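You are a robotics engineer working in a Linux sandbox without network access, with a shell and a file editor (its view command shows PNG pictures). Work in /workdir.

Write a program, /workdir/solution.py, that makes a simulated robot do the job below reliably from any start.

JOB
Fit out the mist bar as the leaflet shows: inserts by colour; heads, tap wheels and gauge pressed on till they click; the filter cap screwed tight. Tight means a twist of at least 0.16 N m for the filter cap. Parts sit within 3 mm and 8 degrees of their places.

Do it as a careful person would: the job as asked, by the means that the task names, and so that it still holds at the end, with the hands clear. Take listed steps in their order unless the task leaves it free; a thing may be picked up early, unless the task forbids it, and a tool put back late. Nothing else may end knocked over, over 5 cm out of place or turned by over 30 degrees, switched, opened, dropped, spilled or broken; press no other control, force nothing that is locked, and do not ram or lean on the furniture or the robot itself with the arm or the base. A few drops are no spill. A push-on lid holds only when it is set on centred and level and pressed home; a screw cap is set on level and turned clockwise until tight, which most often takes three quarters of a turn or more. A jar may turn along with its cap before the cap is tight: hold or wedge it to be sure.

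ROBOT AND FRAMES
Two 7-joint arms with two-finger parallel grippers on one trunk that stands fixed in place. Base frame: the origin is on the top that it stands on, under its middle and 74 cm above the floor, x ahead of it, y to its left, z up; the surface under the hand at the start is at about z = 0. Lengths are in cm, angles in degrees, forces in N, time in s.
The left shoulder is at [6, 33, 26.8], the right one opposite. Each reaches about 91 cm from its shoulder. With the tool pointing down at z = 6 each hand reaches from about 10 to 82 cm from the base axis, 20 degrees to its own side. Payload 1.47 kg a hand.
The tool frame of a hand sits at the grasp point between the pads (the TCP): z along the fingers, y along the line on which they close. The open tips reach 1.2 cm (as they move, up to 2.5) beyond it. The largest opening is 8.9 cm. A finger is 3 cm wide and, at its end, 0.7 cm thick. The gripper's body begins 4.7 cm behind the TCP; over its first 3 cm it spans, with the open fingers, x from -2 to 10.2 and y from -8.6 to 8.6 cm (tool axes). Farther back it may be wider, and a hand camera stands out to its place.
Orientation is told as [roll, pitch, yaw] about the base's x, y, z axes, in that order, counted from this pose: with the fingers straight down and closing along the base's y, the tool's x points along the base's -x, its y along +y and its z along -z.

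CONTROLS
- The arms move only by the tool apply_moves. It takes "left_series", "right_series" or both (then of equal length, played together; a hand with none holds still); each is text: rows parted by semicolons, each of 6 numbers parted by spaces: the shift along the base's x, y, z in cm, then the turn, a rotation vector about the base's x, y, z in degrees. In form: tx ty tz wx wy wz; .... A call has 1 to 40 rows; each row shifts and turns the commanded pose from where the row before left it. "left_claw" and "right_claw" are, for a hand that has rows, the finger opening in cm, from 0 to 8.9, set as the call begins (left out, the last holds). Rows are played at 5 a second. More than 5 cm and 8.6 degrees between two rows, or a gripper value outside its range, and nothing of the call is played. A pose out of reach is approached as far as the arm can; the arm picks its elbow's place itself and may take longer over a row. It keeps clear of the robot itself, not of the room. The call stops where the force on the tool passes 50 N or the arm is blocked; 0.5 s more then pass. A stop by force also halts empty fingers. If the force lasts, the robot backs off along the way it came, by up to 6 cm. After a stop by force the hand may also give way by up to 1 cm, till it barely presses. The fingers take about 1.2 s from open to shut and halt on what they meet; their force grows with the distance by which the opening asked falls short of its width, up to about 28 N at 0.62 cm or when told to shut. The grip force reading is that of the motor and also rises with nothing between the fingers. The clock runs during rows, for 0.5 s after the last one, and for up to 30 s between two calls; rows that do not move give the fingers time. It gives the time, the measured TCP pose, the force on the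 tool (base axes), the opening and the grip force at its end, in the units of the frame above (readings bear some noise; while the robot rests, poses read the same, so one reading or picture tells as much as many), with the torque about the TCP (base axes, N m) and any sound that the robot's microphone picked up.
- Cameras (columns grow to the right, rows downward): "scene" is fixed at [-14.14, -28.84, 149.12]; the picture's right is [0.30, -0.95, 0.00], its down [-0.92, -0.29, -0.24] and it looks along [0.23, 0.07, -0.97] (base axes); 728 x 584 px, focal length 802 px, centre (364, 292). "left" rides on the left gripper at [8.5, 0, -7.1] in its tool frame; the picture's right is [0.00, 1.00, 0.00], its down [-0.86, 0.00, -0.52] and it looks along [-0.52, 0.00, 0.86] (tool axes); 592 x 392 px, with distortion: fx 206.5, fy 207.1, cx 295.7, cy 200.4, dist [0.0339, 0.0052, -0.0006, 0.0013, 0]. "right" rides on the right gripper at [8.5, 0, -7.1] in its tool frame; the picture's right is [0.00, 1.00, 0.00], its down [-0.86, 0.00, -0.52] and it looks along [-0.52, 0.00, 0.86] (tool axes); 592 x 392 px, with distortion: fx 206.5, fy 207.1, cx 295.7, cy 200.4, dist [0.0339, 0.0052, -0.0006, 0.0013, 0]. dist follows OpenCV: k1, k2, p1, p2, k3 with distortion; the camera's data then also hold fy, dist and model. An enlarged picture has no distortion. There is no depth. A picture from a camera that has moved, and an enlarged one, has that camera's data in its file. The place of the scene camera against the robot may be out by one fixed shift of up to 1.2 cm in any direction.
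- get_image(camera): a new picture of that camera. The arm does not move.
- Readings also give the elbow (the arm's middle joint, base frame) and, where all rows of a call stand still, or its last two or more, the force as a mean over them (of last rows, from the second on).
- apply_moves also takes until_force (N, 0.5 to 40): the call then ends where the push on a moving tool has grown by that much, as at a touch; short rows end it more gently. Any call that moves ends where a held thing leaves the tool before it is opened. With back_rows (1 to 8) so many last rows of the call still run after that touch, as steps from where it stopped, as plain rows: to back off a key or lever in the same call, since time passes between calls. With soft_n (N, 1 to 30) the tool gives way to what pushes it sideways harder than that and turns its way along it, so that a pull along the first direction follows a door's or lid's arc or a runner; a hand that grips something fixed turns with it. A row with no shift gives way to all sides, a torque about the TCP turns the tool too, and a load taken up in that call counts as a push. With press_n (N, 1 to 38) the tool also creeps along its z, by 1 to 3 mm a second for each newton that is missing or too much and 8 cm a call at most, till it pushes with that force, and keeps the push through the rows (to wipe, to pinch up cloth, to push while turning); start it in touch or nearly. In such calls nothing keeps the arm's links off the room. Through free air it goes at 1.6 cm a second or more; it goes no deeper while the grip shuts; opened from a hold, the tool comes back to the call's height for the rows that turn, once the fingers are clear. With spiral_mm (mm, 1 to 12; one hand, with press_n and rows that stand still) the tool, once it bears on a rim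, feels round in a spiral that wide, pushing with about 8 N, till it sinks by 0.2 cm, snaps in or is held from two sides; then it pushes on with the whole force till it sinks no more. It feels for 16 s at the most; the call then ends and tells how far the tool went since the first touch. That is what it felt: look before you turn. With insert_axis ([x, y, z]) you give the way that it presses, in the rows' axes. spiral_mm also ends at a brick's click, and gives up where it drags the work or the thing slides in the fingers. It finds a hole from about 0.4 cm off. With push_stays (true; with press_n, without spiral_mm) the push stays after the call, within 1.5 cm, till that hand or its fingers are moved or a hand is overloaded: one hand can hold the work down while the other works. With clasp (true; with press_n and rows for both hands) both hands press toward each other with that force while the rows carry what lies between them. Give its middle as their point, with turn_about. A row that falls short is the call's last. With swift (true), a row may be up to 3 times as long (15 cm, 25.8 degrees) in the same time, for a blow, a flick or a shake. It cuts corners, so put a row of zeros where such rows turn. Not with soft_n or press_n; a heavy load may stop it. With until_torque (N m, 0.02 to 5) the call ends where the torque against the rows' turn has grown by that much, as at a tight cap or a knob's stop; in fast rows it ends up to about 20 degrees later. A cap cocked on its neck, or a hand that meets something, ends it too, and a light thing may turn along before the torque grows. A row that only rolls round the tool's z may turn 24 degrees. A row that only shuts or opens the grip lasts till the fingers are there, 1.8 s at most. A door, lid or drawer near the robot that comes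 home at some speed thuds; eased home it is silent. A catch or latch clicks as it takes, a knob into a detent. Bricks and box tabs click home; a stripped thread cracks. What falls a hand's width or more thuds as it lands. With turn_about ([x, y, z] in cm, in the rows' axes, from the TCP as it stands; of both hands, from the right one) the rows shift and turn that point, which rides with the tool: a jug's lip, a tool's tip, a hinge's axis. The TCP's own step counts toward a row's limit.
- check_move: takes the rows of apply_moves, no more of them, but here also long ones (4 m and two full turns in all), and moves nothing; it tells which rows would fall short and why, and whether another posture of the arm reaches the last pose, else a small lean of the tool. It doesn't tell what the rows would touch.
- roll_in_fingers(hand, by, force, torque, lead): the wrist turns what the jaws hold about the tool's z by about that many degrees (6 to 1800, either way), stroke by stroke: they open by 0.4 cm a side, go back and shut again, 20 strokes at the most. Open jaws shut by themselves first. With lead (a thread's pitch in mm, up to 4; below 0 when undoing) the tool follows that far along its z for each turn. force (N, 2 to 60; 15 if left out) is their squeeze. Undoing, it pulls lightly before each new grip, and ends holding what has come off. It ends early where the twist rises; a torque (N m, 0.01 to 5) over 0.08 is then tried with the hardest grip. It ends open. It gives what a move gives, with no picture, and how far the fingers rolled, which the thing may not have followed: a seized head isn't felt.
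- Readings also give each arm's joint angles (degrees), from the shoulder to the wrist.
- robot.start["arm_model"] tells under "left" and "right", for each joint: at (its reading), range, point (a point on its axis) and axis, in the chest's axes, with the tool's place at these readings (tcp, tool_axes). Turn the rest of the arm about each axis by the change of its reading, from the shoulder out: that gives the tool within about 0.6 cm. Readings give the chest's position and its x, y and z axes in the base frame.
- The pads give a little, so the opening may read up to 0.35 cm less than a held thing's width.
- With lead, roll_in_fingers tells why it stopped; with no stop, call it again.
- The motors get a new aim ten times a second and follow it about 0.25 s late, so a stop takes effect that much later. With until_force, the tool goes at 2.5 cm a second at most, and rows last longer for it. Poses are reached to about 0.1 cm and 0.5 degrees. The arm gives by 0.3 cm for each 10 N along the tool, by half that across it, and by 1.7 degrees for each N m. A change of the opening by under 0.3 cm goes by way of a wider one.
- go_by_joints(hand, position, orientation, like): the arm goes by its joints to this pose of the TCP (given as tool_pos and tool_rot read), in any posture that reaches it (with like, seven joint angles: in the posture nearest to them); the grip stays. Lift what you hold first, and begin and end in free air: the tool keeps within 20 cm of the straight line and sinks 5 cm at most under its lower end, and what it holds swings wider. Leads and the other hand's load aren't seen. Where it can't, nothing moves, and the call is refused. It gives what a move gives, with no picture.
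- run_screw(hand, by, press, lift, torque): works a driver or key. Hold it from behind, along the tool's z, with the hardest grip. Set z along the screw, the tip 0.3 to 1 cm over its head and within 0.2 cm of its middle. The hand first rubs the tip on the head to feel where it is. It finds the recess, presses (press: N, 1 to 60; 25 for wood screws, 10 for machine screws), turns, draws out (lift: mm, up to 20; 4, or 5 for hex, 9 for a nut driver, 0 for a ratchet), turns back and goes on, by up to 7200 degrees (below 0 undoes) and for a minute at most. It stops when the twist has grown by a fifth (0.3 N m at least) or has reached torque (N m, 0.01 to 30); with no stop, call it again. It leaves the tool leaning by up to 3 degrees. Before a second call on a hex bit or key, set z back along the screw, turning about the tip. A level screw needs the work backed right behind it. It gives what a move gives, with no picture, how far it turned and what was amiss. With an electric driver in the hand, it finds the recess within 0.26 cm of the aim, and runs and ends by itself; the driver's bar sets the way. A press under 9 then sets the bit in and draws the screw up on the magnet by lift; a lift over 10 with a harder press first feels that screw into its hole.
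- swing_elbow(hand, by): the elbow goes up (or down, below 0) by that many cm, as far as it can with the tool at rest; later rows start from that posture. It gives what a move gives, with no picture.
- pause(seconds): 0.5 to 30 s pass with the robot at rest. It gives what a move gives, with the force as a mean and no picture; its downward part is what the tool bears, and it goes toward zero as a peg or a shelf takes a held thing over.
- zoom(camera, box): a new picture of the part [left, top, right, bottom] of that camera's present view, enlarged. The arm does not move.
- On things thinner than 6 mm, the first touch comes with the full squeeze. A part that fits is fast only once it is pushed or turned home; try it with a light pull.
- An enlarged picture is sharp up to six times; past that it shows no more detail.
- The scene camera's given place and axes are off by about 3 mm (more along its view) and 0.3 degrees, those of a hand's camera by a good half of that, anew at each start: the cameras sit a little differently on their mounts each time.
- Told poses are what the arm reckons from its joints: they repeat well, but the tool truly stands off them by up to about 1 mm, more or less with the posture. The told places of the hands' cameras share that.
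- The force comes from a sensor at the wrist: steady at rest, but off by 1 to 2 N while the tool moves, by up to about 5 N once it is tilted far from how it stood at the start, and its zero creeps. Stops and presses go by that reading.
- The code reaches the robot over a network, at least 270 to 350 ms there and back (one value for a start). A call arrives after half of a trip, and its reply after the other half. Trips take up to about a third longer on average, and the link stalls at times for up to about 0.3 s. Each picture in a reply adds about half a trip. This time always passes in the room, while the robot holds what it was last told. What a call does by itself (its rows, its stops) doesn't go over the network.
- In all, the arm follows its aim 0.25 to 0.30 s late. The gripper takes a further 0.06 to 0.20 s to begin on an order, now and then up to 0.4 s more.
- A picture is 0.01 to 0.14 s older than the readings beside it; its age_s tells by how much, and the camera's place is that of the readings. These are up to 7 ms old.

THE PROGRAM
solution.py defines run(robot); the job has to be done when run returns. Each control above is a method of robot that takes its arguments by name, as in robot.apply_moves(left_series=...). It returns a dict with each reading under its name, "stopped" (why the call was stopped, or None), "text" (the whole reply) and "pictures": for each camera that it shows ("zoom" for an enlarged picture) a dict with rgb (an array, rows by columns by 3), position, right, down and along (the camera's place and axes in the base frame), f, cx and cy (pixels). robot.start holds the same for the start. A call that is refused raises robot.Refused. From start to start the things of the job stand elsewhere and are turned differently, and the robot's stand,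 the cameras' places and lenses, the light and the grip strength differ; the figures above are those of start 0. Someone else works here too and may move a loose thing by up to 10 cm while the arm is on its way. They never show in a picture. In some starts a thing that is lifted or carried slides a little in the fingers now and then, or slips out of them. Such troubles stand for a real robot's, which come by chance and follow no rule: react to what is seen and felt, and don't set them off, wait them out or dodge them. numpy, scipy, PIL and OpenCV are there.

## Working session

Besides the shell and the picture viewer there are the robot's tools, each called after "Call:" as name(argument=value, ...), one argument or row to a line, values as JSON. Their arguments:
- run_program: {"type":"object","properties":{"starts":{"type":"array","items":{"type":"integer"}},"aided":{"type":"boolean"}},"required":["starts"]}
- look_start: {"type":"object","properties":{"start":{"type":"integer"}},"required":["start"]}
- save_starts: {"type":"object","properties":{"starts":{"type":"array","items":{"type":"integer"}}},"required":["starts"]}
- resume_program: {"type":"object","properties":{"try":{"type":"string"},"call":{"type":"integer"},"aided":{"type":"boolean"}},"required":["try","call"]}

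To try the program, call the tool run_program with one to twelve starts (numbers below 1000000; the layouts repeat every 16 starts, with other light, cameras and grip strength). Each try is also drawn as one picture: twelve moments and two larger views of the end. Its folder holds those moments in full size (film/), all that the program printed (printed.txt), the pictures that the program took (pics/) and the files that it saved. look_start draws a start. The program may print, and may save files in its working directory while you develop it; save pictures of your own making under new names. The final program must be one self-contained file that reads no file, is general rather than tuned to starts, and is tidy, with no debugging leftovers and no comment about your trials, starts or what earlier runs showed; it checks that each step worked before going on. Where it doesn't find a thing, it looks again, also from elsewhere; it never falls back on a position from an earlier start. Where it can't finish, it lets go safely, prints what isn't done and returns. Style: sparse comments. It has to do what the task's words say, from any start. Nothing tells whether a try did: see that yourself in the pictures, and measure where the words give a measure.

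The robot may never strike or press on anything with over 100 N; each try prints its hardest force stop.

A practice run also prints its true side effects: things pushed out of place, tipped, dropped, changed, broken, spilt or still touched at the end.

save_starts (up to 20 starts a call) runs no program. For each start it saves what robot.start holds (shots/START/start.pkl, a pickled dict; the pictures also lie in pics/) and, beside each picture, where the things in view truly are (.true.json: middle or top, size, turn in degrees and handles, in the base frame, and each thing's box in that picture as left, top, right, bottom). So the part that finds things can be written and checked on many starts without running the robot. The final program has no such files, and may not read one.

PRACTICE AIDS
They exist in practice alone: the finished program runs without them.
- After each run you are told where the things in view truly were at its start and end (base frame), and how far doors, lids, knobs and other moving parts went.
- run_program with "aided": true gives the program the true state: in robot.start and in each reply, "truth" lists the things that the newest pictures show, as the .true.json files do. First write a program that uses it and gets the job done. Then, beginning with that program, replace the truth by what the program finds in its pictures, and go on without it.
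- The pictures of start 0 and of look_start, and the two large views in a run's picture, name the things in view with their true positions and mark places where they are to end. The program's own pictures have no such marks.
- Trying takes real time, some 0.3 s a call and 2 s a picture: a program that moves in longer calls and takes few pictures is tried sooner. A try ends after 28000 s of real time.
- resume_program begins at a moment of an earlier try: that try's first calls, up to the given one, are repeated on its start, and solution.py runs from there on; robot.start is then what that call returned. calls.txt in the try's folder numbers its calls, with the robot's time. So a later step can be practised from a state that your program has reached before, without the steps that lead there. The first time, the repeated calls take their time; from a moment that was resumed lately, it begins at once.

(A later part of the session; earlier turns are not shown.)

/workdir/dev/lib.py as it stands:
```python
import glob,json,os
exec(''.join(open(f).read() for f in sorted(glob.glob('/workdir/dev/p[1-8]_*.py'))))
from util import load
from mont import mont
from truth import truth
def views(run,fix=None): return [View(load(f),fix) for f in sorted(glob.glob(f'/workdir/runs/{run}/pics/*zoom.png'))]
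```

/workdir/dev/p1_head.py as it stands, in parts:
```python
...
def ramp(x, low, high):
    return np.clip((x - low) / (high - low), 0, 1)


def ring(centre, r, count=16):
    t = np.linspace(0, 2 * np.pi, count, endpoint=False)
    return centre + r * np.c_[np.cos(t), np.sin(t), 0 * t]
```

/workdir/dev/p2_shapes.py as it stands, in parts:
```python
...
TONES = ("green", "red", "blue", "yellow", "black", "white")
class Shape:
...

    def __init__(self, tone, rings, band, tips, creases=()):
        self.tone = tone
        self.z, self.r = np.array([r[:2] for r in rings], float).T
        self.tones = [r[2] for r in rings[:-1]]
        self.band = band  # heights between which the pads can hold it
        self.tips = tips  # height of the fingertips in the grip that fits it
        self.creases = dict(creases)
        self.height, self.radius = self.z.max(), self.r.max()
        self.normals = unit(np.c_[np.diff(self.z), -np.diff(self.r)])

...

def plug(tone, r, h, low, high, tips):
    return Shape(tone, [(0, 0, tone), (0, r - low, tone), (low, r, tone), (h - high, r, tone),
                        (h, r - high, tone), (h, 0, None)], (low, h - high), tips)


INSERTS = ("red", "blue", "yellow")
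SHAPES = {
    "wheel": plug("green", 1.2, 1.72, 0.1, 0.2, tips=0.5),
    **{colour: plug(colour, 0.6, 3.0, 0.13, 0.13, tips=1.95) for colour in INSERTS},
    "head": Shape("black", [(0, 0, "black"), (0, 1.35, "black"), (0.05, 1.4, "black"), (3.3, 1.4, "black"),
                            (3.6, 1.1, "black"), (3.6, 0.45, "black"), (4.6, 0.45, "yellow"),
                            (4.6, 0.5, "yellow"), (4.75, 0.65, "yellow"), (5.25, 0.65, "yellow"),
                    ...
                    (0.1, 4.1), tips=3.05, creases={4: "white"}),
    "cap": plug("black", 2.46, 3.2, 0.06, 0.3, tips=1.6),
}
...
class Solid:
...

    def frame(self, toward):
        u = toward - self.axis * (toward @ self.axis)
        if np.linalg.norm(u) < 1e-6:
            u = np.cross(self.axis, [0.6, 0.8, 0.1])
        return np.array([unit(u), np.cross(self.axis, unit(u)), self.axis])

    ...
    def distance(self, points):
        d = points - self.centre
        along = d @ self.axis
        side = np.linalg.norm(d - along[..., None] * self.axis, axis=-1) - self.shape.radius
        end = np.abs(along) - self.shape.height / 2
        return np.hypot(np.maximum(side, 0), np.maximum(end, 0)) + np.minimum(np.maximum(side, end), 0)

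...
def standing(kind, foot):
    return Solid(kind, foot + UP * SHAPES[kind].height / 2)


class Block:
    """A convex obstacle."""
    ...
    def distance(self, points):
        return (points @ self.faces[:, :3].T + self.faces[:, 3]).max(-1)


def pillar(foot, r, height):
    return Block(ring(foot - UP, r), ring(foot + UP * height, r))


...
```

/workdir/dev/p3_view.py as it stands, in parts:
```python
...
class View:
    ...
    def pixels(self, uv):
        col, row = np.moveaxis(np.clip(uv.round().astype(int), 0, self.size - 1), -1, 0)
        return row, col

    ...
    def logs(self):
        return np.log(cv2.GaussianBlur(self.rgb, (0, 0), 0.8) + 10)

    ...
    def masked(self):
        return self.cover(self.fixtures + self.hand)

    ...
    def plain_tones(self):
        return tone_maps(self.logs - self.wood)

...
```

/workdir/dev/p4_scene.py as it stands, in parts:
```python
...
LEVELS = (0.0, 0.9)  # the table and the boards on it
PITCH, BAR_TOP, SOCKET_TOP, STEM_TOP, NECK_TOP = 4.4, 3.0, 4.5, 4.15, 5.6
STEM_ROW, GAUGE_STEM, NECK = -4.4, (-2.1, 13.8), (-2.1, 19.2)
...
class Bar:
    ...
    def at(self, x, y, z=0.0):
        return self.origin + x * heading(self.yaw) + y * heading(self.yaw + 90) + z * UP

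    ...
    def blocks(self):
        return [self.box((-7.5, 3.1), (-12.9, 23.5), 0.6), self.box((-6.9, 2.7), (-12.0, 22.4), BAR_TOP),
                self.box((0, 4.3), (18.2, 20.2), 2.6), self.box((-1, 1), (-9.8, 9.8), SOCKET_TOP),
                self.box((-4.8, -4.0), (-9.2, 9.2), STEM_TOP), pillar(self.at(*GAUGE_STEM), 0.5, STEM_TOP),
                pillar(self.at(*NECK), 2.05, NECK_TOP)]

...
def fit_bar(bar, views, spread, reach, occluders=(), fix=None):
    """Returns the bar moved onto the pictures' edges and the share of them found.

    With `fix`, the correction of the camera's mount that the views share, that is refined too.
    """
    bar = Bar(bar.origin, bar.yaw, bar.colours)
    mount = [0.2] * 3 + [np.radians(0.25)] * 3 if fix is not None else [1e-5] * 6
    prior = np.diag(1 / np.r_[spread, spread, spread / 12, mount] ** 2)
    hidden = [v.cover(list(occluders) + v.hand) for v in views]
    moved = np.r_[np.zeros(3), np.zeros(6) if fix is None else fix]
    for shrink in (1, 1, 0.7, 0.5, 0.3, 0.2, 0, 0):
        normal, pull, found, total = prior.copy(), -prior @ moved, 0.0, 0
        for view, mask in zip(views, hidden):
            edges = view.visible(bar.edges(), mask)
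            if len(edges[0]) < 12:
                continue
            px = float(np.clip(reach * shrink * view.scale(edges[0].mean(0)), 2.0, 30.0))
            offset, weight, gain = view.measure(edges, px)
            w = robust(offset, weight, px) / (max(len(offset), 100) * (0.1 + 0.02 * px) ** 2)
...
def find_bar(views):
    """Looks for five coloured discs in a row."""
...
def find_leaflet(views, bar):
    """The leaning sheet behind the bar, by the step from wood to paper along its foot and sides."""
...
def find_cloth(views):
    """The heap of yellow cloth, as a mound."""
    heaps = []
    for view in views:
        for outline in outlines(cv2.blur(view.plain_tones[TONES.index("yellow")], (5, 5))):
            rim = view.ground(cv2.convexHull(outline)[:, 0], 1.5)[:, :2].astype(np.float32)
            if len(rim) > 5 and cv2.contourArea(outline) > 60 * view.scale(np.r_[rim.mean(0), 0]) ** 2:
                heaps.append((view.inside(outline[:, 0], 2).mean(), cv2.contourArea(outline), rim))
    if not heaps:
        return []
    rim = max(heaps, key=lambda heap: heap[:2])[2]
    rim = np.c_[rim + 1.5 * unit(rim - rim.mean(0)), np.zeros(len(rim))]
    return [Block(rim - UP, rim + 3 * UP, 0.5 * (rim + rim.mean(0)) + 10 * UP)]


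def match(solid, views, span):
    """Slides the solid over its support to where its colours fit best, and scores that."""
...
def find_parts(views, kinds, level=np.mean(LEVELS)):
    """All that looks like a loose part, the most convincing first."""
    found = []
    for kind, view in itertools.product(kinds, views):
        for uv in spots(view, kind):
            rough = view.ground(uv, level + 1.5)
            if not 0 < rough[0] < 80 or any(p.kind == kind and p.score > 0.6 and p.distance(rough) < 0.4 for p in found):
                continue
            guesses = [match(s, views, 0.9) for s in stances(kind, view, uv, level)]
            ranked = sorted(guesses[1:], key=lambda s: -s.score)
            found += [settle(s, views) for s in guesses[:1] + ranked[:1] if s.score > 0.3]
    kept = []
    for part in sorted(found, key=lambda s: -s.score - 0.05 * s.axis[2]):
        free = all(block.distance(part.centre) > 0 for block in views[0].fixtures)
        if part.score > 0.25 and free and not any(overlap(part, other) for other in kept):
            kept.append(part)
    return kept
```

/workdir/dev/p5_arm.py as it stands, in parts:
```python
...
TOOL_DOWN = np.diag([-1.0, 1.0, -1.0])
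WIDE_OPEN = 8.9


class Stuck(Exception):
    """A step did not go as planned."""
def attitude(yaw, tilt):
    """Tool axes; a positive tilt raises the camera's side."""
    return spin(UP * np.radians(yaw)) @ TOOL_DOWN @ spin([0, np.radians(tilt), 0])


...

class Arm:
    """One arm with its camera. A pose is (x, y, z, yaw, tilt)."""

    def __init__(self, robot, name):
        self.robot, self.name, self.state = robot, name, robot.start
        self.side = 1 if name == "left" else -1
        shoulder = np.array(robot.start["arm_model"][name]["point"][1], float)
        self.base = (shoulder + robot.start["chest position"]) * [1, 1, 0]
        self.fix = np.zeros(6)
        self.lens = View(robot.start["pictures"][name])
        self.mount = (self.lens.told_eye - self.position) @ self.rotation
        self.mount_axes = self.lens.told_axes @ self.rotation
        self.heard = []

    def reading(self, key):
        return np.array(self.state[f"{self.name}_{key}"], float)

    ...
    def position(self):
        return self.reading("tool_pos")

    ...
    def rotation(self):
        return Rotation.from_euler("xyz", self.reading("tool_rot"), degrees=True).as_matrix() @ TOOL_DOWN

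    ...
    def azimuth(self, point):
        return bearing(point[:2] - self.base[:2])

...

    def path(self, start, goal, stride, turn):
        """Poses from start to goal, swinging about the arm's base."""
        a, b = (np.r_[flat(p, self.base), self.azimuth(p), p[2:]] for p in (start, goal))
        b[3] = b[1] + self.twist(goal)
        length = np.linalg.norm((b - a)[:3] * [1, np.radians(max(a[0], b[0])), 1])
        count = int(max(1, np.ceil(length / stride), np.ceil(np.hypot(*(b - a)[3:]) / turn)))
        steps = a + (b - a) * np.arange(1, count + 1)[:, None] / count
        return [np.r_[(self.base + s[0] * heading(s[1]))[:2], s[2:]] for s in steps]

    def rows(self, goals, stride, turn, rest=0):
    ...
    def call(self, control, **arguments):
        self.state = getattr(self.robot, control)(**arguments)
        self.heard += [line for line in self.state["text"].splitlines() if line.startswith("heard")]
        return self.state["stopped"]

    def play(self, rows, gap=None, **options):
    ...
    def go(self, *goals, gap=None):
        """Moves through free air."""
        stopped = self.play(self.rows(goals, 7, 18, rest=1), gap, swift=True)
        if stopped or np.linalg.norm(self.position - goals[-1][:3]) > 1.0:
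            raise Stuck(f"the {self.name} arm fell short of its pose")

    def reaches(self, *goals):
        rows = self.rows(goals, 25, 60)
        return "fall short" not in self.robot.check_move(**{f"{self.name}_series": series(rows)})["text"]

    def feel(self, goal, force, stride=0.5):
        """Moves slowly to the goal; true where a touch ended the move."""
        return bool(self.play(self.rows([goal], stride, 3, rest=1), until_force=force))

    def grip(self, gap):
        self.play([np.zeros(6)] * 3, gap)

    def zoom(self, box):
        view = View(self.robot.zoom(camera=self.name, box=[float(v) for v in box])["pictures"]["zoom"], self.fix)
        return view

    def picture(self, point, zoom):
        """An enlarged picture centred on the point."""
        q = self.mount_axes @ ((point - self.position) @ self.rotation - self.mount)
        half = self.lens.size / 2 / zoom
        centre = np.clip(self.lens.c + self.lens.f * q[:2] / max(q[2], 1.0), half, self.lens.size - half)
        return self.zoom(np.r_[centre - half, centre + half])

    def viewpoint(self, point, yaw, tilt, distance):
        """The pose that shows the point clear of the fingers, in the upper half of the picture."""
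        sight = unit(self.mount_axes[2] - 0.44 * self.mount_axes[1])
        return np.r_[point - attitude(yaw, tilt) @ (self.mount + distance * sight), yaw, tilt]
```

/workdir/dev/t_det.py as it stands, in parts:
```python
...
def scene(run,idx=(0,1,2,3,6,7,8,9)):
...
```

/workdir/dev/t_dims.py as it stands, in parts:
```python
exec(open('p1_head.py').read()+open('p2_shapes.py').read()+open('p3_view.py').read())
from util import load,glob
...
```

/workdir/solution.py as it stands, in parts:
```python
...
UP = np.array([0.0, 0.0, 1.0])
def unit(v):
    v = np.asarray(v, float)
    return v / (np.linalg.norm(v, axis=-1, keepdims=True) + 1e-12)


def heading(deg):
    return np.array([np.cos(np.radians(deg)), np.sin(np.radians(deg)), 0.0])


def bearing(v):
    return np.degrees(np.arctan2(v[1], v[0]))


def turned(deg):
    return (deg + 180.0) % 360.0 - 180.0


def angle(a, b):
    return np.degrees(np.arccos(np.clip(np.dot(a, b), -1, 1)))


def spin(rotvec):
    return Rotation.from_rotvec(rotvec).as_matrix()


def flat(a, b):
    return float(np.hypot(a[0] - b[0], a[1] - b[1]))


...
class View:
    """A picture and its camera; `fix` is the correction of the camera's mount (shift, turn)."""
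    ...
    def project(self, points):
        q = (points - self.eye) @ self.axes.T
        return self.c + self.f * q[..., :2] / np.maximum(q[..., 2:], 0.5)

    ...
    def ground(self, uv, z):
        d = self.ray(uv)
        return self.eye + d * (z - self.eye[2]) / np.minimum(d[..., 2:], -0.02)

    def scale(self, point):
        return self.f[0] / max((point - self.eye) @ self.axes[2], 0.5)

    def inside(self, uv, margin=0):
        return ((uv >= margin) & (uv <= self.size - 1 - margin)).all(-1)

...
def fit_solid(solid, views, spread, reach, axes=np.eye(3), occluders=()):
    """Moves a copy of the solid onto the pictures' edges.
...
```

```bash
cd /workdir/dev; python3 - <<'E'
s=open('p4_scene.py').read()
s=s.replace('cv2.blur(view.plain_tones[TONES.index("yellow")], (5, 5))','1.6 * cv2.blur(view.plain_tones[TONES.index("yellow")], (7, 7))')
s=s.replace('''    With `fix`, the correction of the camera's mount that the views share, that is refined too.''','''    `fix`, the mount correction that the views share, is refined in place if given.''')
s=s.replace("    moved = np.r_[np.zeros(3), np.zeros(6) if fix is None else fix]\n","    moved = np.zeros(9)\n")
s=s.replace("if part.score > 0.25 and free","if part.score > 0.36 and free")
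s+='''

def resting(solid, views):
    """Snaps a nearly standing or lying part onto the table or a board."""
    if abs(turned(4 * solid.lean)) > 4 * 8:
        return solid
    axis = UP * np.sign(solid.axis[2]) if abs(solid.axis[2]) > 0.5 else heading(bearing(solid.axis))
    guess = Solid(solid.kind, solid.centre, axis)
    z = min((level + guess.depth for level in LEVELS), key=lambda z: abs(z - solid.centre[2]))
    if abs(z - solid.centre[2]) < 0.6:
        guess.centre = views[0].ground(views[0].project(solid.centre), z)
    return fit_solid(guess, views, [0.3, 0.3, 0.001, 0.01, 0.01, 5], 0.2)


def hollowness(solid, views, height):
    """How much darker the middle of an end face is than its edge; None where no view shows that face."""
    face, outward = solid.at(height), solid.axis * np.sign(height - 0.1)
    view = max(views, key=lambda v: unit(v.eye - face) @ outward)
    if unit(view.eye - face) @ outward < 0.3:
        return None
    frame = solid.frame(UP)
    middle, edge = (view.logs[view.pixels(view.project(face + ring(0, f * solid.shape.radius) @ frame))].mean(1)
                    for f in solid.shape.bore)
    return float(np.median(edge) - np.percentile(middle, 30))


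def roughness(views, points):
    """The strongest edge that the pictures show near each point of the table."""
    worst = np.full(len(points), np.nan)
    for view in views:
        smooth = cv2.GaussianBlur(view.logs, (0, 0), 1.0)
        slope = np.hypot(*np.gradient(smooth, axis=(0, 1))).max(-1) * view.scale(view.ground(view.size / 2, 0))
        uv = view.project(points[:, None] + np.vstack([ring(0, r, 32) for r in np.arange(0, 2.8, 0.25)]))
        worst = np.fmax(worst, np.where(view.inside(uv).all(1), slope[view.pixels(uv)].max(1), np.nan))
    return np.nan_to_num(worst, nan=9.0)
'''
open('p4_scene.py','w').write(s)
s=open('p2_shapes.py').read()
s=s.replace("def __init__(self, tone, rings, band, tips, creases=()):","def __init__(self, tone, rings, band, tips, creases=(), bore=None):")
s=s.replace("        self.creases = dict(creases)\n","        self.bore = bore  # shares of the radius inside and outside the hole in its underside\n        self.creases = dict(creases)\n")
s=s.replace("def plug(tone, r, h, low, high, tips):","def plug(tone, r, h, low, high, tips, bore=None):").replace("(low, h - high), tips)","(low, h - high), tips, bore=bore)")
s=s.replace("0.1, 0.2, tips=0.5)","0.1, 0.2, tips=0.5, bore=(0.2, 0.68))").replace("0.06, 0.3, tips=1.6)","0.06, 0.3, tips=1.6, bore=(0.6, 0.88))")
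s=s.replace('''    def frame(self, toward):''','''    def moved(self, rotation, shift):
        return Solid(self.kind, rotation @ self.centre + shift, rotation @ self.axis, self.score)

    def flipped(self):
        return Solid(self.kind, self.centre, -self.axis, self.score)

    def frame(self, toward):''')
open('p2_shapes.py','w').write(s)
s=open('p5_arm.py').read()
a=s.index("    def zoom(self, box):"); b=s.index("    def viewpoint")
s=s[:a]+'''    def picture(self, point, zoom):
        """An enlarged picture centred on the point."""
        q = self.mount_axes @ ((point - self.position) @ self.rotation - self.mount)
        half = self.lens.size / 2 / zoom
        centre = np.clip(self.lens.c + self.lens.f * q[:2] / max(q[2], 1.0), half, self.lens.size - half)
        reply = self.robot.zoom(camera=self.name, box=np.r_[centre - half, centre + half].tolist())
        view = View(reply["pictures"]["zoom"], self.fix.copy())
        view.hand = [Block(self.position + corners @ self.rotation.T) for corners, _ in hand_pieces(self.gap)[:6]]
        return view

'''+s[b:]
s=s.replace("        self.heard = []\n","        self.heard, self.held, self.parked = [], None, False\n")
s=s.replace('''    def path(self''','''    def wrist(self, pose):
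        """The wrist's middle, and the direction from the tool's axis toward it."""
        along = attitude(*pose[3:])[:, 2]
        behind = pose[:3] - WRIST_BACK * along
        elbow = self.base + 52 * UP + 0.2 * (behind - self.base) * [1, 1, 0] - behind
        aside = unit(elbow - along * (elbow @ along))
        return behind + WRIST_ASIDE * aside, aside

    def within_reach(self, pose):
        wrist, aside = self.wrist(pose)
        return (flat(wrist - WRIST_ASIDE * aside, self.base) > 18.3 and 12 < self.twist(pose) < 348
                and np.linalg.norm(wrist - self.base - SHOULDER * UP) < 63.3
                and angle(aside, attitude(*pose[3:])[:, 0]) > 12)

    def clearance(self, pose, gap, obstacles, held=None, floor=-1.0):
        """Room to spare between the hand, with what it holds, and the obstacles."""
        points, margins = hand_points(round(gap, 1))
        extra = held.corners[::2] if held else np.zeros((0, 3))
        points = np.vstack([pose[:3] + np.vstack([points, extra]) @ attitude(*pose[3:]).T, self.wrist(pose)[0]])
        margins = np.r_[margins, np.full(len(extra), 0.2), 7.0]
        room = np.min(points[:, 2] - margins) - floor
        for thing in obstacles:
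            if thing.distance(pose[:3]) < (14 if abs(pose[4]) < 20 else 34):
                room = min(room, np.min(thing.distance(points) - margins))
        return room

    def holding(self):
        return self.held is not None and abs(self.gap - 2 * self.held.shape.radius) < 0.45

    def carried(self):
        return self.held.moved(self.rotation, self.position)

    def path(self''')
s=s.replace('''WIDE_OPEN = 8.9
''','''WIDE_OPEN, PAD_HALF, PAD_LENGTH = 8.9, 1.5, 4.3
SHOULDER, WRIST_BACK, WRIST_ASIDE = 26.8, 27.7, 7.6
GIVE = 0.03  # cm per N along the tool
''')
s=s.replace('''class Arm:''','''def tip_reach(gap):
    return float(np.interp(gap, (0, 1, 2, 3, 4, 5, 6, 8.9), (2.44, 2.52, 2.53, 2.49, 2.41, 2.29, 2.12, 1.23)))


def hand_pieces(gap):
    """The gripper as (corners in tool axes, margin), fingers first."""
    def piece(zs, xs, near, far, margin):
        return np.array([(x, y, z) for z, ys in zip(zs, (near, far)) for x in xs for y in ys], float), margin

    tip, y, pieces = tip_reach(gap), gap / 2, []
    for s in (1, -1):
        pad, back = s * (y + np.array([0, 0.7])), s * (y + np.array([0.7, 1.3]))
        pieces += [piece((tip, tip - PAD_LENGTH), (-PAD_HALF, PAD_HALF), pad, pad, 0.12),
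                   piece((tip - 1, tip - PAD_LENGTH), (-0.8, 0.8), back, back, 0.1),
                   piece((tip - 3.7, tip - 7.3), (-1.5, 1.5), (s * y, s * (y + 2.4)), (0, s * (y + 5.2)), 0.4)]
    return pieces + [piece((-4.7, -8), (-2, 3.8), (-5.3, 5.3), (-5.3, 5.3), 0.7),
                     piece((-8, -18), (-3.8, 3.8), (-5.3, 5.3), (-5.3, 5.3), 0.8),
                     piece((-18, -31), (-4, 4), (-4, 4), (-4, 4), 1.0),
                     piece((-6.4, -9.8), (3.8, 10.5), (-1.9, 1.9), (-1.9, 1.9), 0.7)]


@lru_cache
def hand_points(gap):
    points, margins = [], []
    for corners, margin in hand_pieces(gap):
        c = corners.reshape(2, 2, 2, 3)
        sizes = [np.linalg.norm(np.diff(c, axis=k), axis=-1).max() for k in range(3)]
        shares = [np.linspace(0, 1, int(size / (0.3 + 1.4 * margin)) + 2) for size in sizes]
        grid = np.array([f for f in itertools.product(*shares) if min(f) == 0 or max(f) == 1])
        a, b, d = (np.c_[1 - f, f] for f in grid.T)
        points.append(np.einsum("ni,nj,nk,ijkl->nl", a, b, d, c))
        margins.append(np.full(len(grid), margin))
    return np.vstack(points), np.concatenate(margins)


class Arm:''')
open('p5_arm.py','w').write(s)
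E
cat > p6_grasp.py <<'E'


# ---------------------------------------------------------------- grasps

LOWEST_TILT, HIGHEST_TILT = -32, 76


@dataclass
class Grasp:
    arm: Arm
    pose: np.ndarray
    gap: float
    held: Solid  # the part in tool axes
    final_tilt: float  # the tool's tilt for setting it down
    room: float
    merit: float


def down_in_tool(tilt):
    return attitude(0, tilt).T @ -UP


@lru_cache(maxsize=None)
def pad_spot(kind, axis_tilt, first, last):
    """Where on the pads a part is held best when it is turned between two supports.

    `axis_tilt` is the tool's tilt at which the part stands upright; `first` and `last` are the tool's
    tilt and the height of the part's centre over the support. Returns the centre in tool axes and the
    length of the contact.
    """
    shape = SHAPES[kind]
    tip = tip_reach(2 * shape.radius)
    if axis_tilt == last[0] == 0:
        return np.array([0, 0, tip + shape.tips - shape.height / 2]), 1.5
    centres = np.array([(x, 0, z) for x in np.arange(-3.5, 3.5, 0.1) for z in np.arange(-1, 4.5, 0.1)])
    heights = np.linspace(*shape.band, 30)
    contact = centres[:, None] - (heights - shape.height / 2)[:, None] * down_in_tool(axis_tilt)
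    depth = np.minimum(PAD_HALF - np.abs(contact[..., 0]), PAD_LENGTH / 2 - np.abs(contact[..., 2] - tip + PAD_LENGTH / 2))
    length = ramp(depth, 0, 0.3).mean(1) * np.ptp(shape.band)
    spare = np.min([height + (centres - tip * UP) @ down_in_tool(tilt) - PAD_HALF * abs(down_in_tool(tilt)[0])
                    for tilt, height in (first, last)], axis=0)
    best = np.argmax(np.where(spare >= 0.15, np.minimum(length, 1.5) + 0.6 * np.minimum(spare, 0.9), -1))
    return centres[best], float(length[best])


def approaches(part):
    """Yields (part, yaw, rise): the fingers close across the part, and tilting by `rise` rights it."""
    if part.lean < 1:
        yield from ((part, yaw, 0) for yaw in range(0, 360, 15))
    elif part.lean > 179:
        yield from ((part, yaw, rise) for yaw in range(0, 360, 15) for rise in (90, -90))
    else:
        for way in [part, part.flipped()] if part.kind in INSERTS and part.lean > 60 else [part]:
            rise = way.lean if way.lean < 110 else way.lean - 90
            for aside in (0, 7, -7, 14, -14):
                yield way, bearing(way.axis) + 180 + aside, rise
                yield way, bearing(way.axis) + aside, -rise


def grasps(part, arms, obstacles):
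    """The ways to take the part, with the room that each leaves."""
    shape = part.shape
    support = max(level for level in LEVELS if level < max(part.centre[2] - part.depth, 0) + 0.1)
    near = [thing for thing in obstacles if thing.distance(part.centre) < 36]
    for way, yaw, rise in approaches(part):
        for final in (0, -15, -25, -30, 20, 45, 60, 65, 70, 75):
            tilt = final - rise
            if not LOWEST_TILT <= tilt <= HIGHEST_TILT:
                continue
            righted = way.lean < 110
            axis_tilt = final if righted else final + 90 * np.sign(rise)
            centre, contact = pad_spot(part.kind, axis_tilt, (round(tilt), round(part.centre[2] - support, 2)),
                                       (final, shape.height / 2 if righted else shape.radius))
            pose = np.r_[part.centre - attitude(yaw, tilt) @ centre, yaw, tilt]
            able = [arm for arm in arms if arm.within_reach(pose)]
            if contact < 0.35 or not able:
                continue
            held = Solid(part.kind, centre, -down_in_tool(axis_tilt))
            askew = angle(attitude(yaw, tilt) @ held.axis, way.axis)
            slack = 0.5 * np.ptp(shape.band) * np.sin(np.radians(askew))
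            for arm in able:
                for extra in (0.8, 0.5, 0.25):
                    gap = 2 * (shape.radius + extra + slack)
                    room = arm.clearance(pose, gap, near)
                    if room > 0.2:
                        break
                merit = (2 * min(room, 0.5) + extra + 1.5 * min(contact, 1.2) - 0.04 * askew
                         - 0.01 * max(abs(tilt), abs(final)) - 0.01 * flat(pose, arm.base))
                yield Grasp(arm, pose, gap, held, final, room, merit)


def pose_for(held, point, yaw, tilt):
    """The pose that brings the held part's lowest point, under its centre, to the point."""
    carried = held.moved(attitude(yaw, tilt), 0)
    return np.r_[point + UP * carried.depth - carried.centre, yaw, tilt]


def level_tilt(held, near):
    """The tilt, close to `near`, at which the held part stands or lies level."""
    upright = np.degrees(np.arctan2(held.axis[0], -held.axis[2]))
    return near + turned(4 * (upright - near)) / 4
E
cat > p7_job.py <<'E'


# ---------------------------------------------------------------- the job

TRAVEL_FLOOR = 6.5  # above any loose part
CAP_TWIST, CAP_PITCH_MM, CAP_SEAT = 0.24, 2, 4.6


@dataclass
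class Slot:
    kind: str
    x: float
    y: float
    mouth: float  # height at which the part begins to go on
    clicks: bool = False


def slots(bar):
    """The places in the leaflet's order."""
    row = [(k - 2) * PITCH for k in range(5)]
    return ([Slot("wheel", STEM_ROW, y, STEM_TOP, True) for y in row]
            + [Slot(colour, 0, y, SOCKET_TOP) for colour, y in zip(bar.colours, row)]
            + [Slot("head", 0, y, SOCKET_TOP, True) for y in row]
            + [Slot("gauge", *GAUGE_STEM, STEM_TOP, True), Slot("screen", *NECK, NECK_TOP), Slot("cap", *NECK, NECK_TOP)])


class Job:
    def __init__(self, robot):
        self.arms = [Arm(robot, name) for name in ("left", "right")]
        self.furniture = [pillar(arm.base, r, height) for arm in self.arms for r, height in ((6.5, 1), (5, 24))]
        self.furniture.append(pillar(np.array([-2.0, 0, 0]), 5, 40))
        self.bar, self.loose, self.fitted, self.overview = None, [], [], []
        self.last_seen = {}

    @property
    def fixtures(self):
        return self.furniture + self.fitted + (self.bar.blocks() if self.bar else [])

    def obstacles(self, without=None):
        return self.fixtures + [part for part in self.loose if part is not without]

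    # moving

    def route(self, arm, start, goal, gap, held):
        """Waypoints over everything on the way, as low as that allows; None where there is no way."""
        obstacles = self.obstacles()
        for height, detour in itertools.product((11, 13.5, 16, 20, 26, 34), (False, True)):
            ends = [np.r_[p[:2], max(p[2], height), p[3:]] for p in (start, goal)]
            turns = [np.r_[(arm.base + 28 * heading(arm.azimuth(p)))[:2], p[2:]] for p in ends]
            stops = ends[:1] + turns * detour + ends[1:]
            steps = [start := start]
            steps = [ends[0]]
            for stop in stops[1:]:
                steps += arm.path(steps[-1], stop, 3, 12)
            if all(arm.clearance(p, gap, obstacles, held, TRAVEL_FLOOR) > 0.8 and arm.within_reach(p)
                   for p in steps[2:-1]) and all(arm.clearance(p, gap, [], held, TRAVEL_FLOOR) > 0.8 for p in ends):
                stops = [start] + stops + [goal]
                return [b for a, b in zip(stops, stops[1:]) if np.abs(a - b).max() > 0.01] or [goal]
        return None

    def travel(self, arm, goal, gap=None):
        for other in self.arms:
            if other is not arm:
                self.park(other)
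        arm.parked = False
        self.move(arm, np.array(goal, float), gap)

    def move(self, arm, goal, gap=None):
        stops = self.route(arm, arm.pose, goal, max(arm.gap, gap or 0), arm.held)
        if stops is None:
            raise Stuck(f"the {arm.name} arm has no clear way")
        arm.go(*stops, gap=gap)

    def park(self, arm):
        if not arm.parked:
            self.move(arm, np.r_[arm.base + [24, 21 * arm.side, 32], 90 * arm.side + 45, 0])
            arm.parked = True

    # looking

    def look(self, arm, point, yaw, tilt=0, distance=22, zoom=2.2):
        """A picture of the point from the free viewpoint that is nearest to the one asked for."""
        options = itertools.product(range(-180, 180, 15), {tilt, 0, 20, -15, -25}, (0, 5, 12))
        for turn, lean, farther in sorted(options, key=lambda o: abs(o[0]) + 2 * abs(o[1] - tilt) + 6 * o[2]):
            pose = arm.viewpoint(point, yaw + turn, lean, distance + farther)
            if arm.within_reach(pose) and arm.clearance(pose, arm.gap, self.obstacles(), floor=TRAVEL_FLOOR) > 1.2:
                self.travel(arm, pose)
                view = arm.picture(point, zoom)
                view.fixtures = self.fixtures
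                return view
        raise Stuck("there is no free viewpoint")

    def nearest_arm(self, point):
        return min(self.arms, key=lambda arm: flat(point, arm.base))

    def survey(self):
        for x in (35, 46, 26):
            views = {arm: [self.look(arm, np.array([x, arm.side * y, 0]), 90 * arm.side, 7, 46, 1.8)
                           for y in (59, 42, 25, 8)] for arm in self.arms}
            self.overview = sum(views.values(), [])
            self.bar = find_bar(self.overview)
            if self.bar:
                break
        else:
            raise Stuck("the bar was not found")
        self.furniture += find_leaflet(self.overview, self.bar) + find_cloth(self.overview)
        for arm in reversed(self.arms):
            views[arm] += [self.look(arm, self.bar.at(-2, 2 * arm.side, BAR_TOP), self.bar.yaw + arm.side * yaw, 0, 26, 2)
                           for yaw in (90, 180)]
            for view in views[arm]:
                view.fix = arm.fix
            self.bar, _ = fit_bar(self.bar, views[arm], 1.0, 0.6, fix=arm.fix)
        for view in self.overview:
            view.fixtures = self.fixtures
        self.loose = find_parts(self.overview, SHAPES)

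    def update(self, view):
        """Brings the list of loose parts in line with a new picture; returns the parts that it shows."""
        found = find_parts([view], SHAPES)
        self.loose = [p for p in self.loose if not -1 < match(p, [view], 0.45).score < 0.1 or view.masked[view.pixels(view.project(p.centre))]]
        for part in found:
            if part.score > 0.45 and not any(flat(part.centre, known.centre) < 1.5 for known in self.loose):
                self.loose.append(part)
        return found

    def search(self, kind):
        """Looks over the table, beginning where the part was last, until one of its kind shows."""
        last = self.last_seen.get(kind, self.bar.origin)
        grid = [np.array([x, y, 0.0]) for x in (14, 34, 54) for y in self.bar.origin[1] + np.arange(-54, 60, 16)]
        for point in [last * [1, 1, 0]] + sorted(grid, key=lambda point: flat(point, last)):
            arm = self.nearest_arm(point)
            try:
                self.update(self.look(arm, point, 90 * arm.side, 7, 32, 1.8))
            except Stuck:
                continue
            if any(part.kind == kind for part in self.loose):
                return
        raise LookupError(f"no {kind} part was found")

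    def examine(self, arm, part, yaw):
        """Measures a loose part from close by, and from two sides unless it plainly stands."""
        self.last_seen[part.kind] = part.centre
        views = [self.look(arm, part.centre, yaw)]
        found = [p for p in self.update(views[0]) if p.kind == part.kind and flat(p.centre, part.centre) < 1.5]
        self.loose = [p for p in self.loose if p is not part]
        if not found:
            raise Stuck(f"the {part.kind} part is not where it was")
        solid = fit_solid(found[0], views, [0.4, 0.4, 0.5, 20, 20, 20], 0.4)
        solid = fit_solid(solid, views, [0.4, 0.4, 0.5, 20, 20, 20], 0.25)
        self.loose.append(solid)
        if solid.lean > 8 or solid.score < 0.7:
            for side in (0, 180):
                views.append(self.look(arm, solid.centre, bearing(solid.axis) + side, -30, 24, 3))
        guesses = [solid] + [solid.flipped()] * (solid.lean > 60 and part.kind in ("head", "gauge"))
        best = max((fit_solid(s, views, [0.4, 0.4, 0.5, 20, 20, 20], 0.4) for s in guesses), key=lambda s: s.score)
        if best.shape.bore:
            low, high = (hollowness(best, views, height) for height in (0, best.shape.height))
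            if (0.12 if high is None else high) > (0.12 if low is None else low):
                best = fit_solid(best.flipped(), views, [0.2, 0.2, 0.2, 5, 5, 5], 0.2)
        self.loose[-1] = resting(best, views)
        return self.loose[-1]

    # picking up and setting down

    def fitting_yaw(self, arm, slot):
        return self.bar.yaw + (-90 if slot.kind == "cap" else 90 * arm.side)

    def serves(self, arm, slot):
        return arm.within_reach(np.r_[self.bar.at(slot.x, slot.y, 13), self.fitting_yaw(arm, slot), 0])

    def direct(self, grasp, slot):
        return grasp.final_tilt == 0 and grasp.held.axis[2] < -0.99 and self.serves(grasp.arm, slot)

    def ranked_grasps(self, part, slot):
        def merit(grasp):
            arm = grasp.arm
            fitting = np.r_[self.bar.at(slot.x, slot.y), self.fitting_yaw(arm, slot), 0]
            return grasp.merit + 1.5 * self.direct(grasp, slot) - 0.002 * abs(arm.twist(grasp.pose) - arm.twist(fitting))

        return sorted((g for g in grasps(part, self.arms, self.obstacles(part)) if g.room > 0), key=merit, reverse=True)

    def resting_place(self, arm, held, tilt, start, slot, keep_off=()):
        """A level, free spot within reach of an arm that serves the slot; returns the pose for it."""
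        points = np.array([(x, y, 0.0) for x in np.arange(16, 50, 1.5) for y in np.arange(-56, 56, 1.5)])
        obstacles = self.obstacles() + list(keep_off)
        free = np.min([thing.distance(points + UP * 0.5) for thing in obstacles], axis=0) - held.shape.radius
        handy = np.any([np.abs(np.linalg.norm(points - a.base, axis=1) - 41) < 19 for a in self.arms if self.serves(a, slot)], axis=0)
        keep = handy & (free > 3)
        cost = (np.linalg.norm(points[keep, :2] - start[:2], axis=1) / 30 - np.minimum(free[keep], 6) / 3
                + 8 * np.maximum(roughness(self.overview, points[keep]), 0.2))
        gap = 2 * held.shape.radius + 1.4
        for point in points[keep][np.argsort(cost)[:80]]:
            twists = (60, 300, 90, 270, 40, 320) if tilt > 35 else range(30, 360, 30)
            for twist in sorted(twists, key=lambda twist: abs(twist - arm.twist(start))):
                pose = pose_for(held, point, arm.azimuth(point) + twist, tilt)
                if arm.within_reach(pose) and arm.clearance(pose, gap, obstacles) > 1.0:
                    stops = self.route(arm, start, pose, gap, held)
                    if stops and (abs(tilt) < 10 or arm.reaches(start, *stops)):
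                        return pose
        raise Stuck("there is no free spot to set a part down")

    def pick(self, grasp, part):
        arm = grasp.arm
        self.travel(arm, grasp.pose + np.r_[0, 0, part.centre[2] + part.depth + 3.3 - grasp.pose[2], 0, 0].clip(0), grasp.gap)
        if arm.feel(grasp.pose, 4):
            if arm.position[2] - grasp.pose[2] > 0.65:
                raise Stuck("the fingers met something on the way down")
            arm.play([np.r_[0, 0, 0.08, 0, 0, 0]])
        arm.grip(0)
        planned = Solid(part.kind, part.centre, arm.rotation @ grasp.held.axis)
        arm.held = planned.moved(arm.rotation.T, -arm.position @ arm.rotation)
        arm.held.centre[1] = 0
        if not arm.holding():
            arm.held = None
            arm.grip(grasp.gap)
            raise Stuck(f"the grip missed the {part.kind} part")
        self.loose.remove(part)

    def measure_held(self, arm, view):
        """Finds how the part sits in the fingers; it may have slid since it was gripped."""
        expected, best = arm.carried(), None
        axes = arm.rotation
        for slide, turn in ((0, 0), (0.5, 0), (-0.5, 0), (0, 15), (0, -15), (1.0, 0), (0, 30), (0, -30)):
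            guess = Solid(expected.kind, expected.centre - slide * UP, spin(axes[:, 1] * np.radians(turn)) @ expected.axis)
            solid = fit_solid(guess, [view], [0.25, 0.15, 0.25, 1, 5, 1], 0.4, axes)
            if best is None or solid.score > best.score + 0.05:
                best = solid
            if best.score > 0.7:
                break
        if best.score > 0.4:
            arm.held = best.moved(axes.T, -arm.position @ axes)
        return best.score > 0.4

    def release(self, arm, extra):
        load = max(arm.reading("ft_force")[2], 0)
        arm.held = None
        arm.play([np.r_[0, 0, GIVE * load, 0, 0, 0]] + [np.zeros(6)] * 4, arm.gap + extra)

    def set_down(self, arm, pose):
        self.travel(arm, pose + [0, 0, LEVELS[1] + 1.2, 0, 0])
        point = arm.carried().centre * [1, 1, 0]
        self.measure_held(arm, arm.picture(arm.carried().centre, 2.5))
        pose = pose_for(arm.held, point, pose[3], float(np.clip(level_tilt(arm.held, pose[4]), LOWEST_TILT - 3, HIGHEST_TILT + 3)))
        arm.go(pose + [0, 0, LEVELS[1] + 0.7, 0, 0])
        arm.feel(pose - [0, 0, 0.4, 0, 0], 2.5, 0.2)
        self.loose.append(arm.carried())
        self.release(arm, 1.4)

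    # fitting

    def align(self, arm, slot, height):
        """Measures the held part and the bar in one picture; returns the pose with its foot on the slot at z = 0."""
        yaw = self.fitting_yaw(arm, slot)
        self.travel(arm, pose_for(arm.held, self.bar.at(slot.x, slot.y, height), yaw, level_tilt(arm.held, 0)))
        view = arm.picture(arm.carried().at(0), 1.9)
        bar, share = fit_bar(self.bar, [view], 1.0, 0.5, self.fitted + [arm.carried()], view.fix)
        if share < 0.4:
            bar, view.fix = self.bar, arm.fix
        if not self.measure_held(arm, view):
            raise Stuck(f"the {slot.kind} part does not sit well in the fingers")
        tilt = level_tilt(arm.held, 0)
        if abs(tilt) > 15:
            raise Stuck(f"the {slot.kind} part has turned in the fingers")
        return pose_for(arm.held, bar.at(slot.x, slot.y), yaw, tilt)

    def enter(self, arm, slot):
        """Brings the held part past the slot's mouth; returns the pose with its foot at z = 0."""
        top = max([slot.mouth] + [p.at(p.shape.height)[2] for p in self.fitted if flat(p.centre, self.bar.at(slot.x, slot.y)) < 1])
        depth = 0.15 if slot.kind == "cap" else 0.55
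        for aside in (0, 0, 0.15, -0.15, 0.3, -0.3):
            pose = self.align(arm, slot, top + 2)
            pose[:3] += aside * heading(pose[3])
            arm.play(arm.rows([pose + [0, 0, top + 0.6, 0, 0]], 1, 3, rest=1))
            arm.feel(pose + [0, 0, slot.mouth - depth - 0.3, 0, 0], 7 if slot.clicks else 4, 0.3)
            if not arm.holding():
                raise Stuck(f"the {slot.kind} part left the fingers")
            if arm.position[2] - pose[2] < slot.mouth - depth:
                return np.r_[arm.position[:2], pose[2:]]
            arm.go(pose + [0, 0, top + 2, 0, 0])
        raise Stuck(f"the {slot.kind} part does not go on")

    def clicked(self, arm):
        return any("snap" in sound or "click" in sound for sound in arm.heard)

    def press_home(self, arm, slot):
        """Presses on the part's top with the closed fingertips."""
        top = self.bar.at(slot.x, slot.y, BAR_TOP + SHAPES[slot.kind].height + tip_reach(0))
        pose = np.r_[arm.position[:2], top[2], arm.pose[3], 0]
        arm.go(pose + [0, 0, 2.5, 0, 0])
        arm.grip(0)
        arm.feel(pose - [0, 0, 1.0, 0, 0], 26, 0.2)
        home = self.clicked(arm) or arm.position[2] < pose[2] + 0.12
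        arm.go(pose + [0, 0, 2.5, 0, 0])
        return home

    def screw(self, arm, pose):
        """Turns the cap on under a light push, then rolls it until the twist is reached."""
        turn = np.r_[0, 0, 0, 0, 0, -10]
        arm.play([turn] * int(min(arm.twist(arm.pose) - 25, 200) / 10), press_n=5, until_torque=CAP_TWIST)
        arm.held = None
        for _ in range(4):
            arm.call("roll_in_fingers", hand=arm.name, by=1080, force=30, torque=CAP_TWIST, lead=CAP_PITCH_MM)
            if "torque asked" in arm.state["text"]:
                return arm.position[2] - pose[2] < CAP_SEAT + 0.3
        return False

    def fit(self, arm, slot):
        arm.heard.clear()
        pose = self.enter(arm, slot)
        seat = CAP_SEAT if slot.kind == "cap" else BAR_TOP
        if slot.kind == "cap":
            home = self.screw(arm, pose)
        else:
            arm.feel(pose + [0, 0, seat - (0.75 if slot.clicks else 0.3), 0, 0], 17 if slot.clicks else 4, 0.25)
            self.release(arm, 0.9)
            home = not slot.clicks or self.clicked(arm) or self.press_home(arm, slot)
        self.fitted.append(standing(slot.kind, self.bar.at(slot.x, slot.y, seat)))
        return home

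    def attempt(self, slot):
        """Takes a part one step toward the slot; true once it is fitted."""
        if not any(part.kind == slot.kind for part in self.loose):
            self.search(slot.kind)
        target = self.bar.at(slot.x, slot.y)
        parts = sorted((p for p in self.loose if p.kind == slot.kind),
                       key=lambda p: 0.02 * flat(p.centre, target) + 2 * (p.lean > 8) + 4 * (p.score < 0.45))
        plans = ((part, self.ranked_grasps(part, slot)) for part in parts)
        part, options = next((plan for plan in plans if plan[1]), (parts[0], []))
        arm = options[0].arm if options else self.nearest_arm(part.centre)
        part = self.examine(arm, part, options[0].pose[3] if options else 90 * arm.side)
        for grasp in self.ranked_grasps(part, slot)[:12]:
            arm = grasp.arm
            stops = self.route(arm, arm.pose, grasp.pose, grasp.gap, None)
            routine = grasp.pose[4] == 0 and 21 < flat(grasp.pose, arm.base) < 66
            if stops and (routine or arm.reaches(*stops)):
                break
        else:
            raise Stuck(f"there is no way to grip the {slot.kind} part")
        self.pick(grasp, part)
        if self.direct(grasp, slot):
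            return self.fit(arm, slot)
        self.set_down(arm, self.resting_place(arm, arm.held, grasp.final_tilt, arm.pose, slot))
        return None

    def recover(self, slot):
        """Empties the hands."""
        for arm in self.arms:
            if arm.holding():
                self.set_down(arm, self.resting_place(arm, arm.held, level_tilt(arm.held, arm.pose[4]), arm.pose, slot))
            elif arm.held:
                self.last_seen[arm.held.kind] = arm.position
                arm.held = None

    def fill(self, slot):
        for _ in range(8):
            try:
                outcome = self.attempt(slot)
                if outcome is not None:
                    return outcome
            except Stuck as trouble:
                print(trouble)
                self.recover(slot)
        return False


def run(robot):
    job = Job(robot)
    job.survey()
    for slot in slots(job.bar):
        if not job.fill(slot):
            print(f"Not done: {slot}")
    for arm in job.arms:
        job.park(arm)
E
sed -i '/steps = \[start := start\]/d' p7_job.py
cat > dbg.py <<'E'


import builtins, traceback, time as _t
_log = open('log.txt', 'w')
def _f(v):
    if isinstance(v, Solid): return f"<{v.kind} {_f(v.centre)} l{v.lean:.1f} h{bearing(v.axis):.0f} s{v.score:.2f}>"
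    if isinstance(v, Bar): return f"<bar {_f(v.origin[:2])} {v.yaw:.2f}>"
    if isinstance(v, Grasp): return f"<{v.arm.name} {_f(v.pose)} gap{v.gap:.1f} fin{v.final_tilt} room{v.room:.2f} held{_f(v.held.centre)}>"
    if isinstance(v, Slot): return f"<{v.kind} y{v.y:.1f}>"
    if isinstance(v, Arm): return v.name[0].upper()
    if isinstance(v, (View, Job)): return ''
    if isinstance(v, (np.ndarray, list, tuple)): return '[' + ' '.join(_f(x) for x in v) + ']'
    if isinstance(v, (float, np.floating)): return f"{v:.2f}"
    return str(v)
def _w(*a): builtins.print(*a, file=_log, flush=True)
def print(*a): _w('!!', *a); builtins.print(*a)
def _trace(owner, name, after=None):
    f = getattr(owner, name) if owner else globals()[name]
    def g(*a, **k):
        r = f(*a, **k)
        _w(name, *(after(r, *a) if after else [_f(x) for x in a] + ['->', _f(r)]))
        return r
    setattr(owner, name, g) if owner else globals().__setitem__(name, g)
_n = [0]; _call = Arm.call; _pic = Arm.picture; _reach = Arm.reaches
def _c(s, control, **k):
    r = _call(s, control, **k); _n[0] += 1; st = s.state
    ex = [l[:110] for l in st['text'].split('\n') if l and not l.startswith(('left_', 'right_', 'left j', 'right j', 'chest', 'clock'))]
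    _w(f"  #{_n[0]} {st['clock']} {_f(s)} {_f(s.pose)} F{st[s.name+'_ft_force']} g{s.gap}", {a: b for a, b in k.items() if 'series' not in a and a != 'swift'} or '', ex or '')
    return r
def _p(s, *a):
    _n[0] += 1; _w(f"  #{_n[0]} pic"); return _pic(s, *a)
def _r(s, *a):
    _n[0] += 1; r = _reach(s, *a); _w(f"  #{_n[0]} check {r}"); return r
Arm.call = _c; Arm.picture = _p; Arm.reaches = _r
_trace(Job, 'survey', lambda r, j: [_f(j.bar), _f(j.loose), _f([a.fix * [1, 1, 1, 57, 57, 57] for a in j.arms])])
for _k in ('examine', 'pick', 'resting_place', 'fit', 'press_home', 'search'): _trace(Job, _k)
_trace(Job, 'measure_held', lambda r, j, a, v: [r, _f(a.held), f'tilt {level_tilt(a.held, 0):.1f}'])
_trace(None, 'fit_bar', lambda r, *a: [_f(r), _f(a[1][0].fix * [1, 1, 1, 57, 57, 57])])
_trace(None, 'hollowness', lambda r, *a: [_f(r)])
_run = run
def run(robot):
    try: _run(robot)
    except Exception: _w(traceback.format_exc()); raise
E
cat > build.sh <<'E'
cd /workdir/dev; cat p[1-8]_*.py > ../solution.py; [ "$1" = final ] || cat dbg.py >> ../solution.py; cd /tmp; python3 -c "exec(open('/workdir/solution.py').read())"
E
sh build.sh
cat > t_plan.py <<'E'
from t_det import *
import pickle,types
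for run in sys.argv[1:]:
    k=int(run.split('start')[1]); A,V,bar,F=scene(run)
    job=Job(types.SimpleNamespace(start=pickle.load(open(f'/workdir/shots/{k%16}/start.pkl','rb'))))
    Arm.reaches=lambda *a:True
    job.bar=bar; job.overview=V; job.furniture+=find_leaflet(V,bar)+find_cloth(V); job.loose=[resting(p,V) for p in find_parts(V,SHAPES)]
    out=[]; t0=time.time()
    for slot in slots(bar):
        P=sorted([p for p in job.loose if p.kind==slot.kind],key=lambda p:0.02*flat(p.centre,bar.at(slot.x,slot.y))+2*(p.lean>8)+4*(p.score<.45))
        p,G=next(((p,G) for p in P for G in [job.ranked_grasps(p,slot)] if G),(P[0],[]))
        job.loose.remove(p)
        if not G: out.append(f'NONE {p.kind} {p.centre.round(0)} {p.lean:.0f}'); continue
        g=G[0]
        if not job.direct(g,slot):
            try: rp=job.resting_place(g.arm,g.held,g.final_tilt,g.pose,slot).round(0)
            except Stuck: rp='NOSPOT'
            out.append(f'{p.kind} {g.arm.name[0]} {g.pose.round(0)} f{g.final_tilt} r{g.room:.2f} g{g.gap:.1f} -> {rp}')
        elif g.room<.3: out.append(f'tight {p.kind} {g.room:.2f}')
        if g and not job.route(g.arm,g.pose,pose_for(g.held,bar.at(slot.x,slot.y,7),job.fitting_yaw(g.arm,slot),0),3,g.held) and job.direct(g,slot): out.append(f'NOROUTE {p.kind} {g.pose.round(0)}')
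        job.fitted.append(standing(slot.kind,bar.at(slot.x,slot.y,3)))
    print(run,round(time.time()-t0),'; '.join(out).replace('. ',' ').replace('  ',' '))
E
python3 t_plan.py 010_start{0,1,2,3,4,5,6,7}
```

```text
010_start0 41 NONE blue [ 17 -38  2.] 0; red r [ 16 -38  4 180 -25.] f-25 r0.42 g2.8 -> [ 19 -51  4 185 -25.]; head r [ 55 -39  3 -57 60.] f-30 r0.10 g3.7 -> NOSPOT; NONE head [ 20 -38  1.] 90; screen l [ 14 26  4 180 -25.] f-25 r0.57 g4.0 -> [ 19 18  4 159 -25.]
010_start1 86 yellow r [ 24 -1  3 -73 60.] f-30 r1.05 g2.8 -> NOSPOT; cap l [ 22 38  4 270 -15.] f-15 r0.79 g6.5 -> [ 26 54  4 285 -15.]
010_start2 20 wheel l [ 17 46  3 180 -15.] f-15 r1.14 g4.0 -> [ 17 53  3 181 -15.]
010_start3 21 NONE head [ 28 -39  1.] 90
010_start4 18 wheel l [ 25 65  3 267 -15.] f75 r1.16 g4.0 -> NOSPOT; NONE head [ 53 -12  1.] 90; cap l [ 16 46  4 315 -15.] f-15 r0.64 g6.5 -> [ 16 54  4 334 -15.]
010_start5 22 yellow r [ 17 -32  4 255 -25.] f-25 r0.53 g2.8 -> [ 20 -24  4 270 -25.]; red r [ 21 -39  4 120 -25.] f-25 r0.52 g2.8 -> [ 34 -41  4 134 -25.]; head r [ 53 -37  4 60 -15.] f-15 r0.49 g4.4 -> [ 44 -41  4 50 -15.]
010_start6 25 wheel l [ 40 38  3 179 -15.] f75 r1.16 g4.0 -> NOSPOT
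010_start7 18 wheel l [ 13 41  3 180 -25.] f-25 r0.58 g4.0 -> [ 16 53  3 184 -25.]
```

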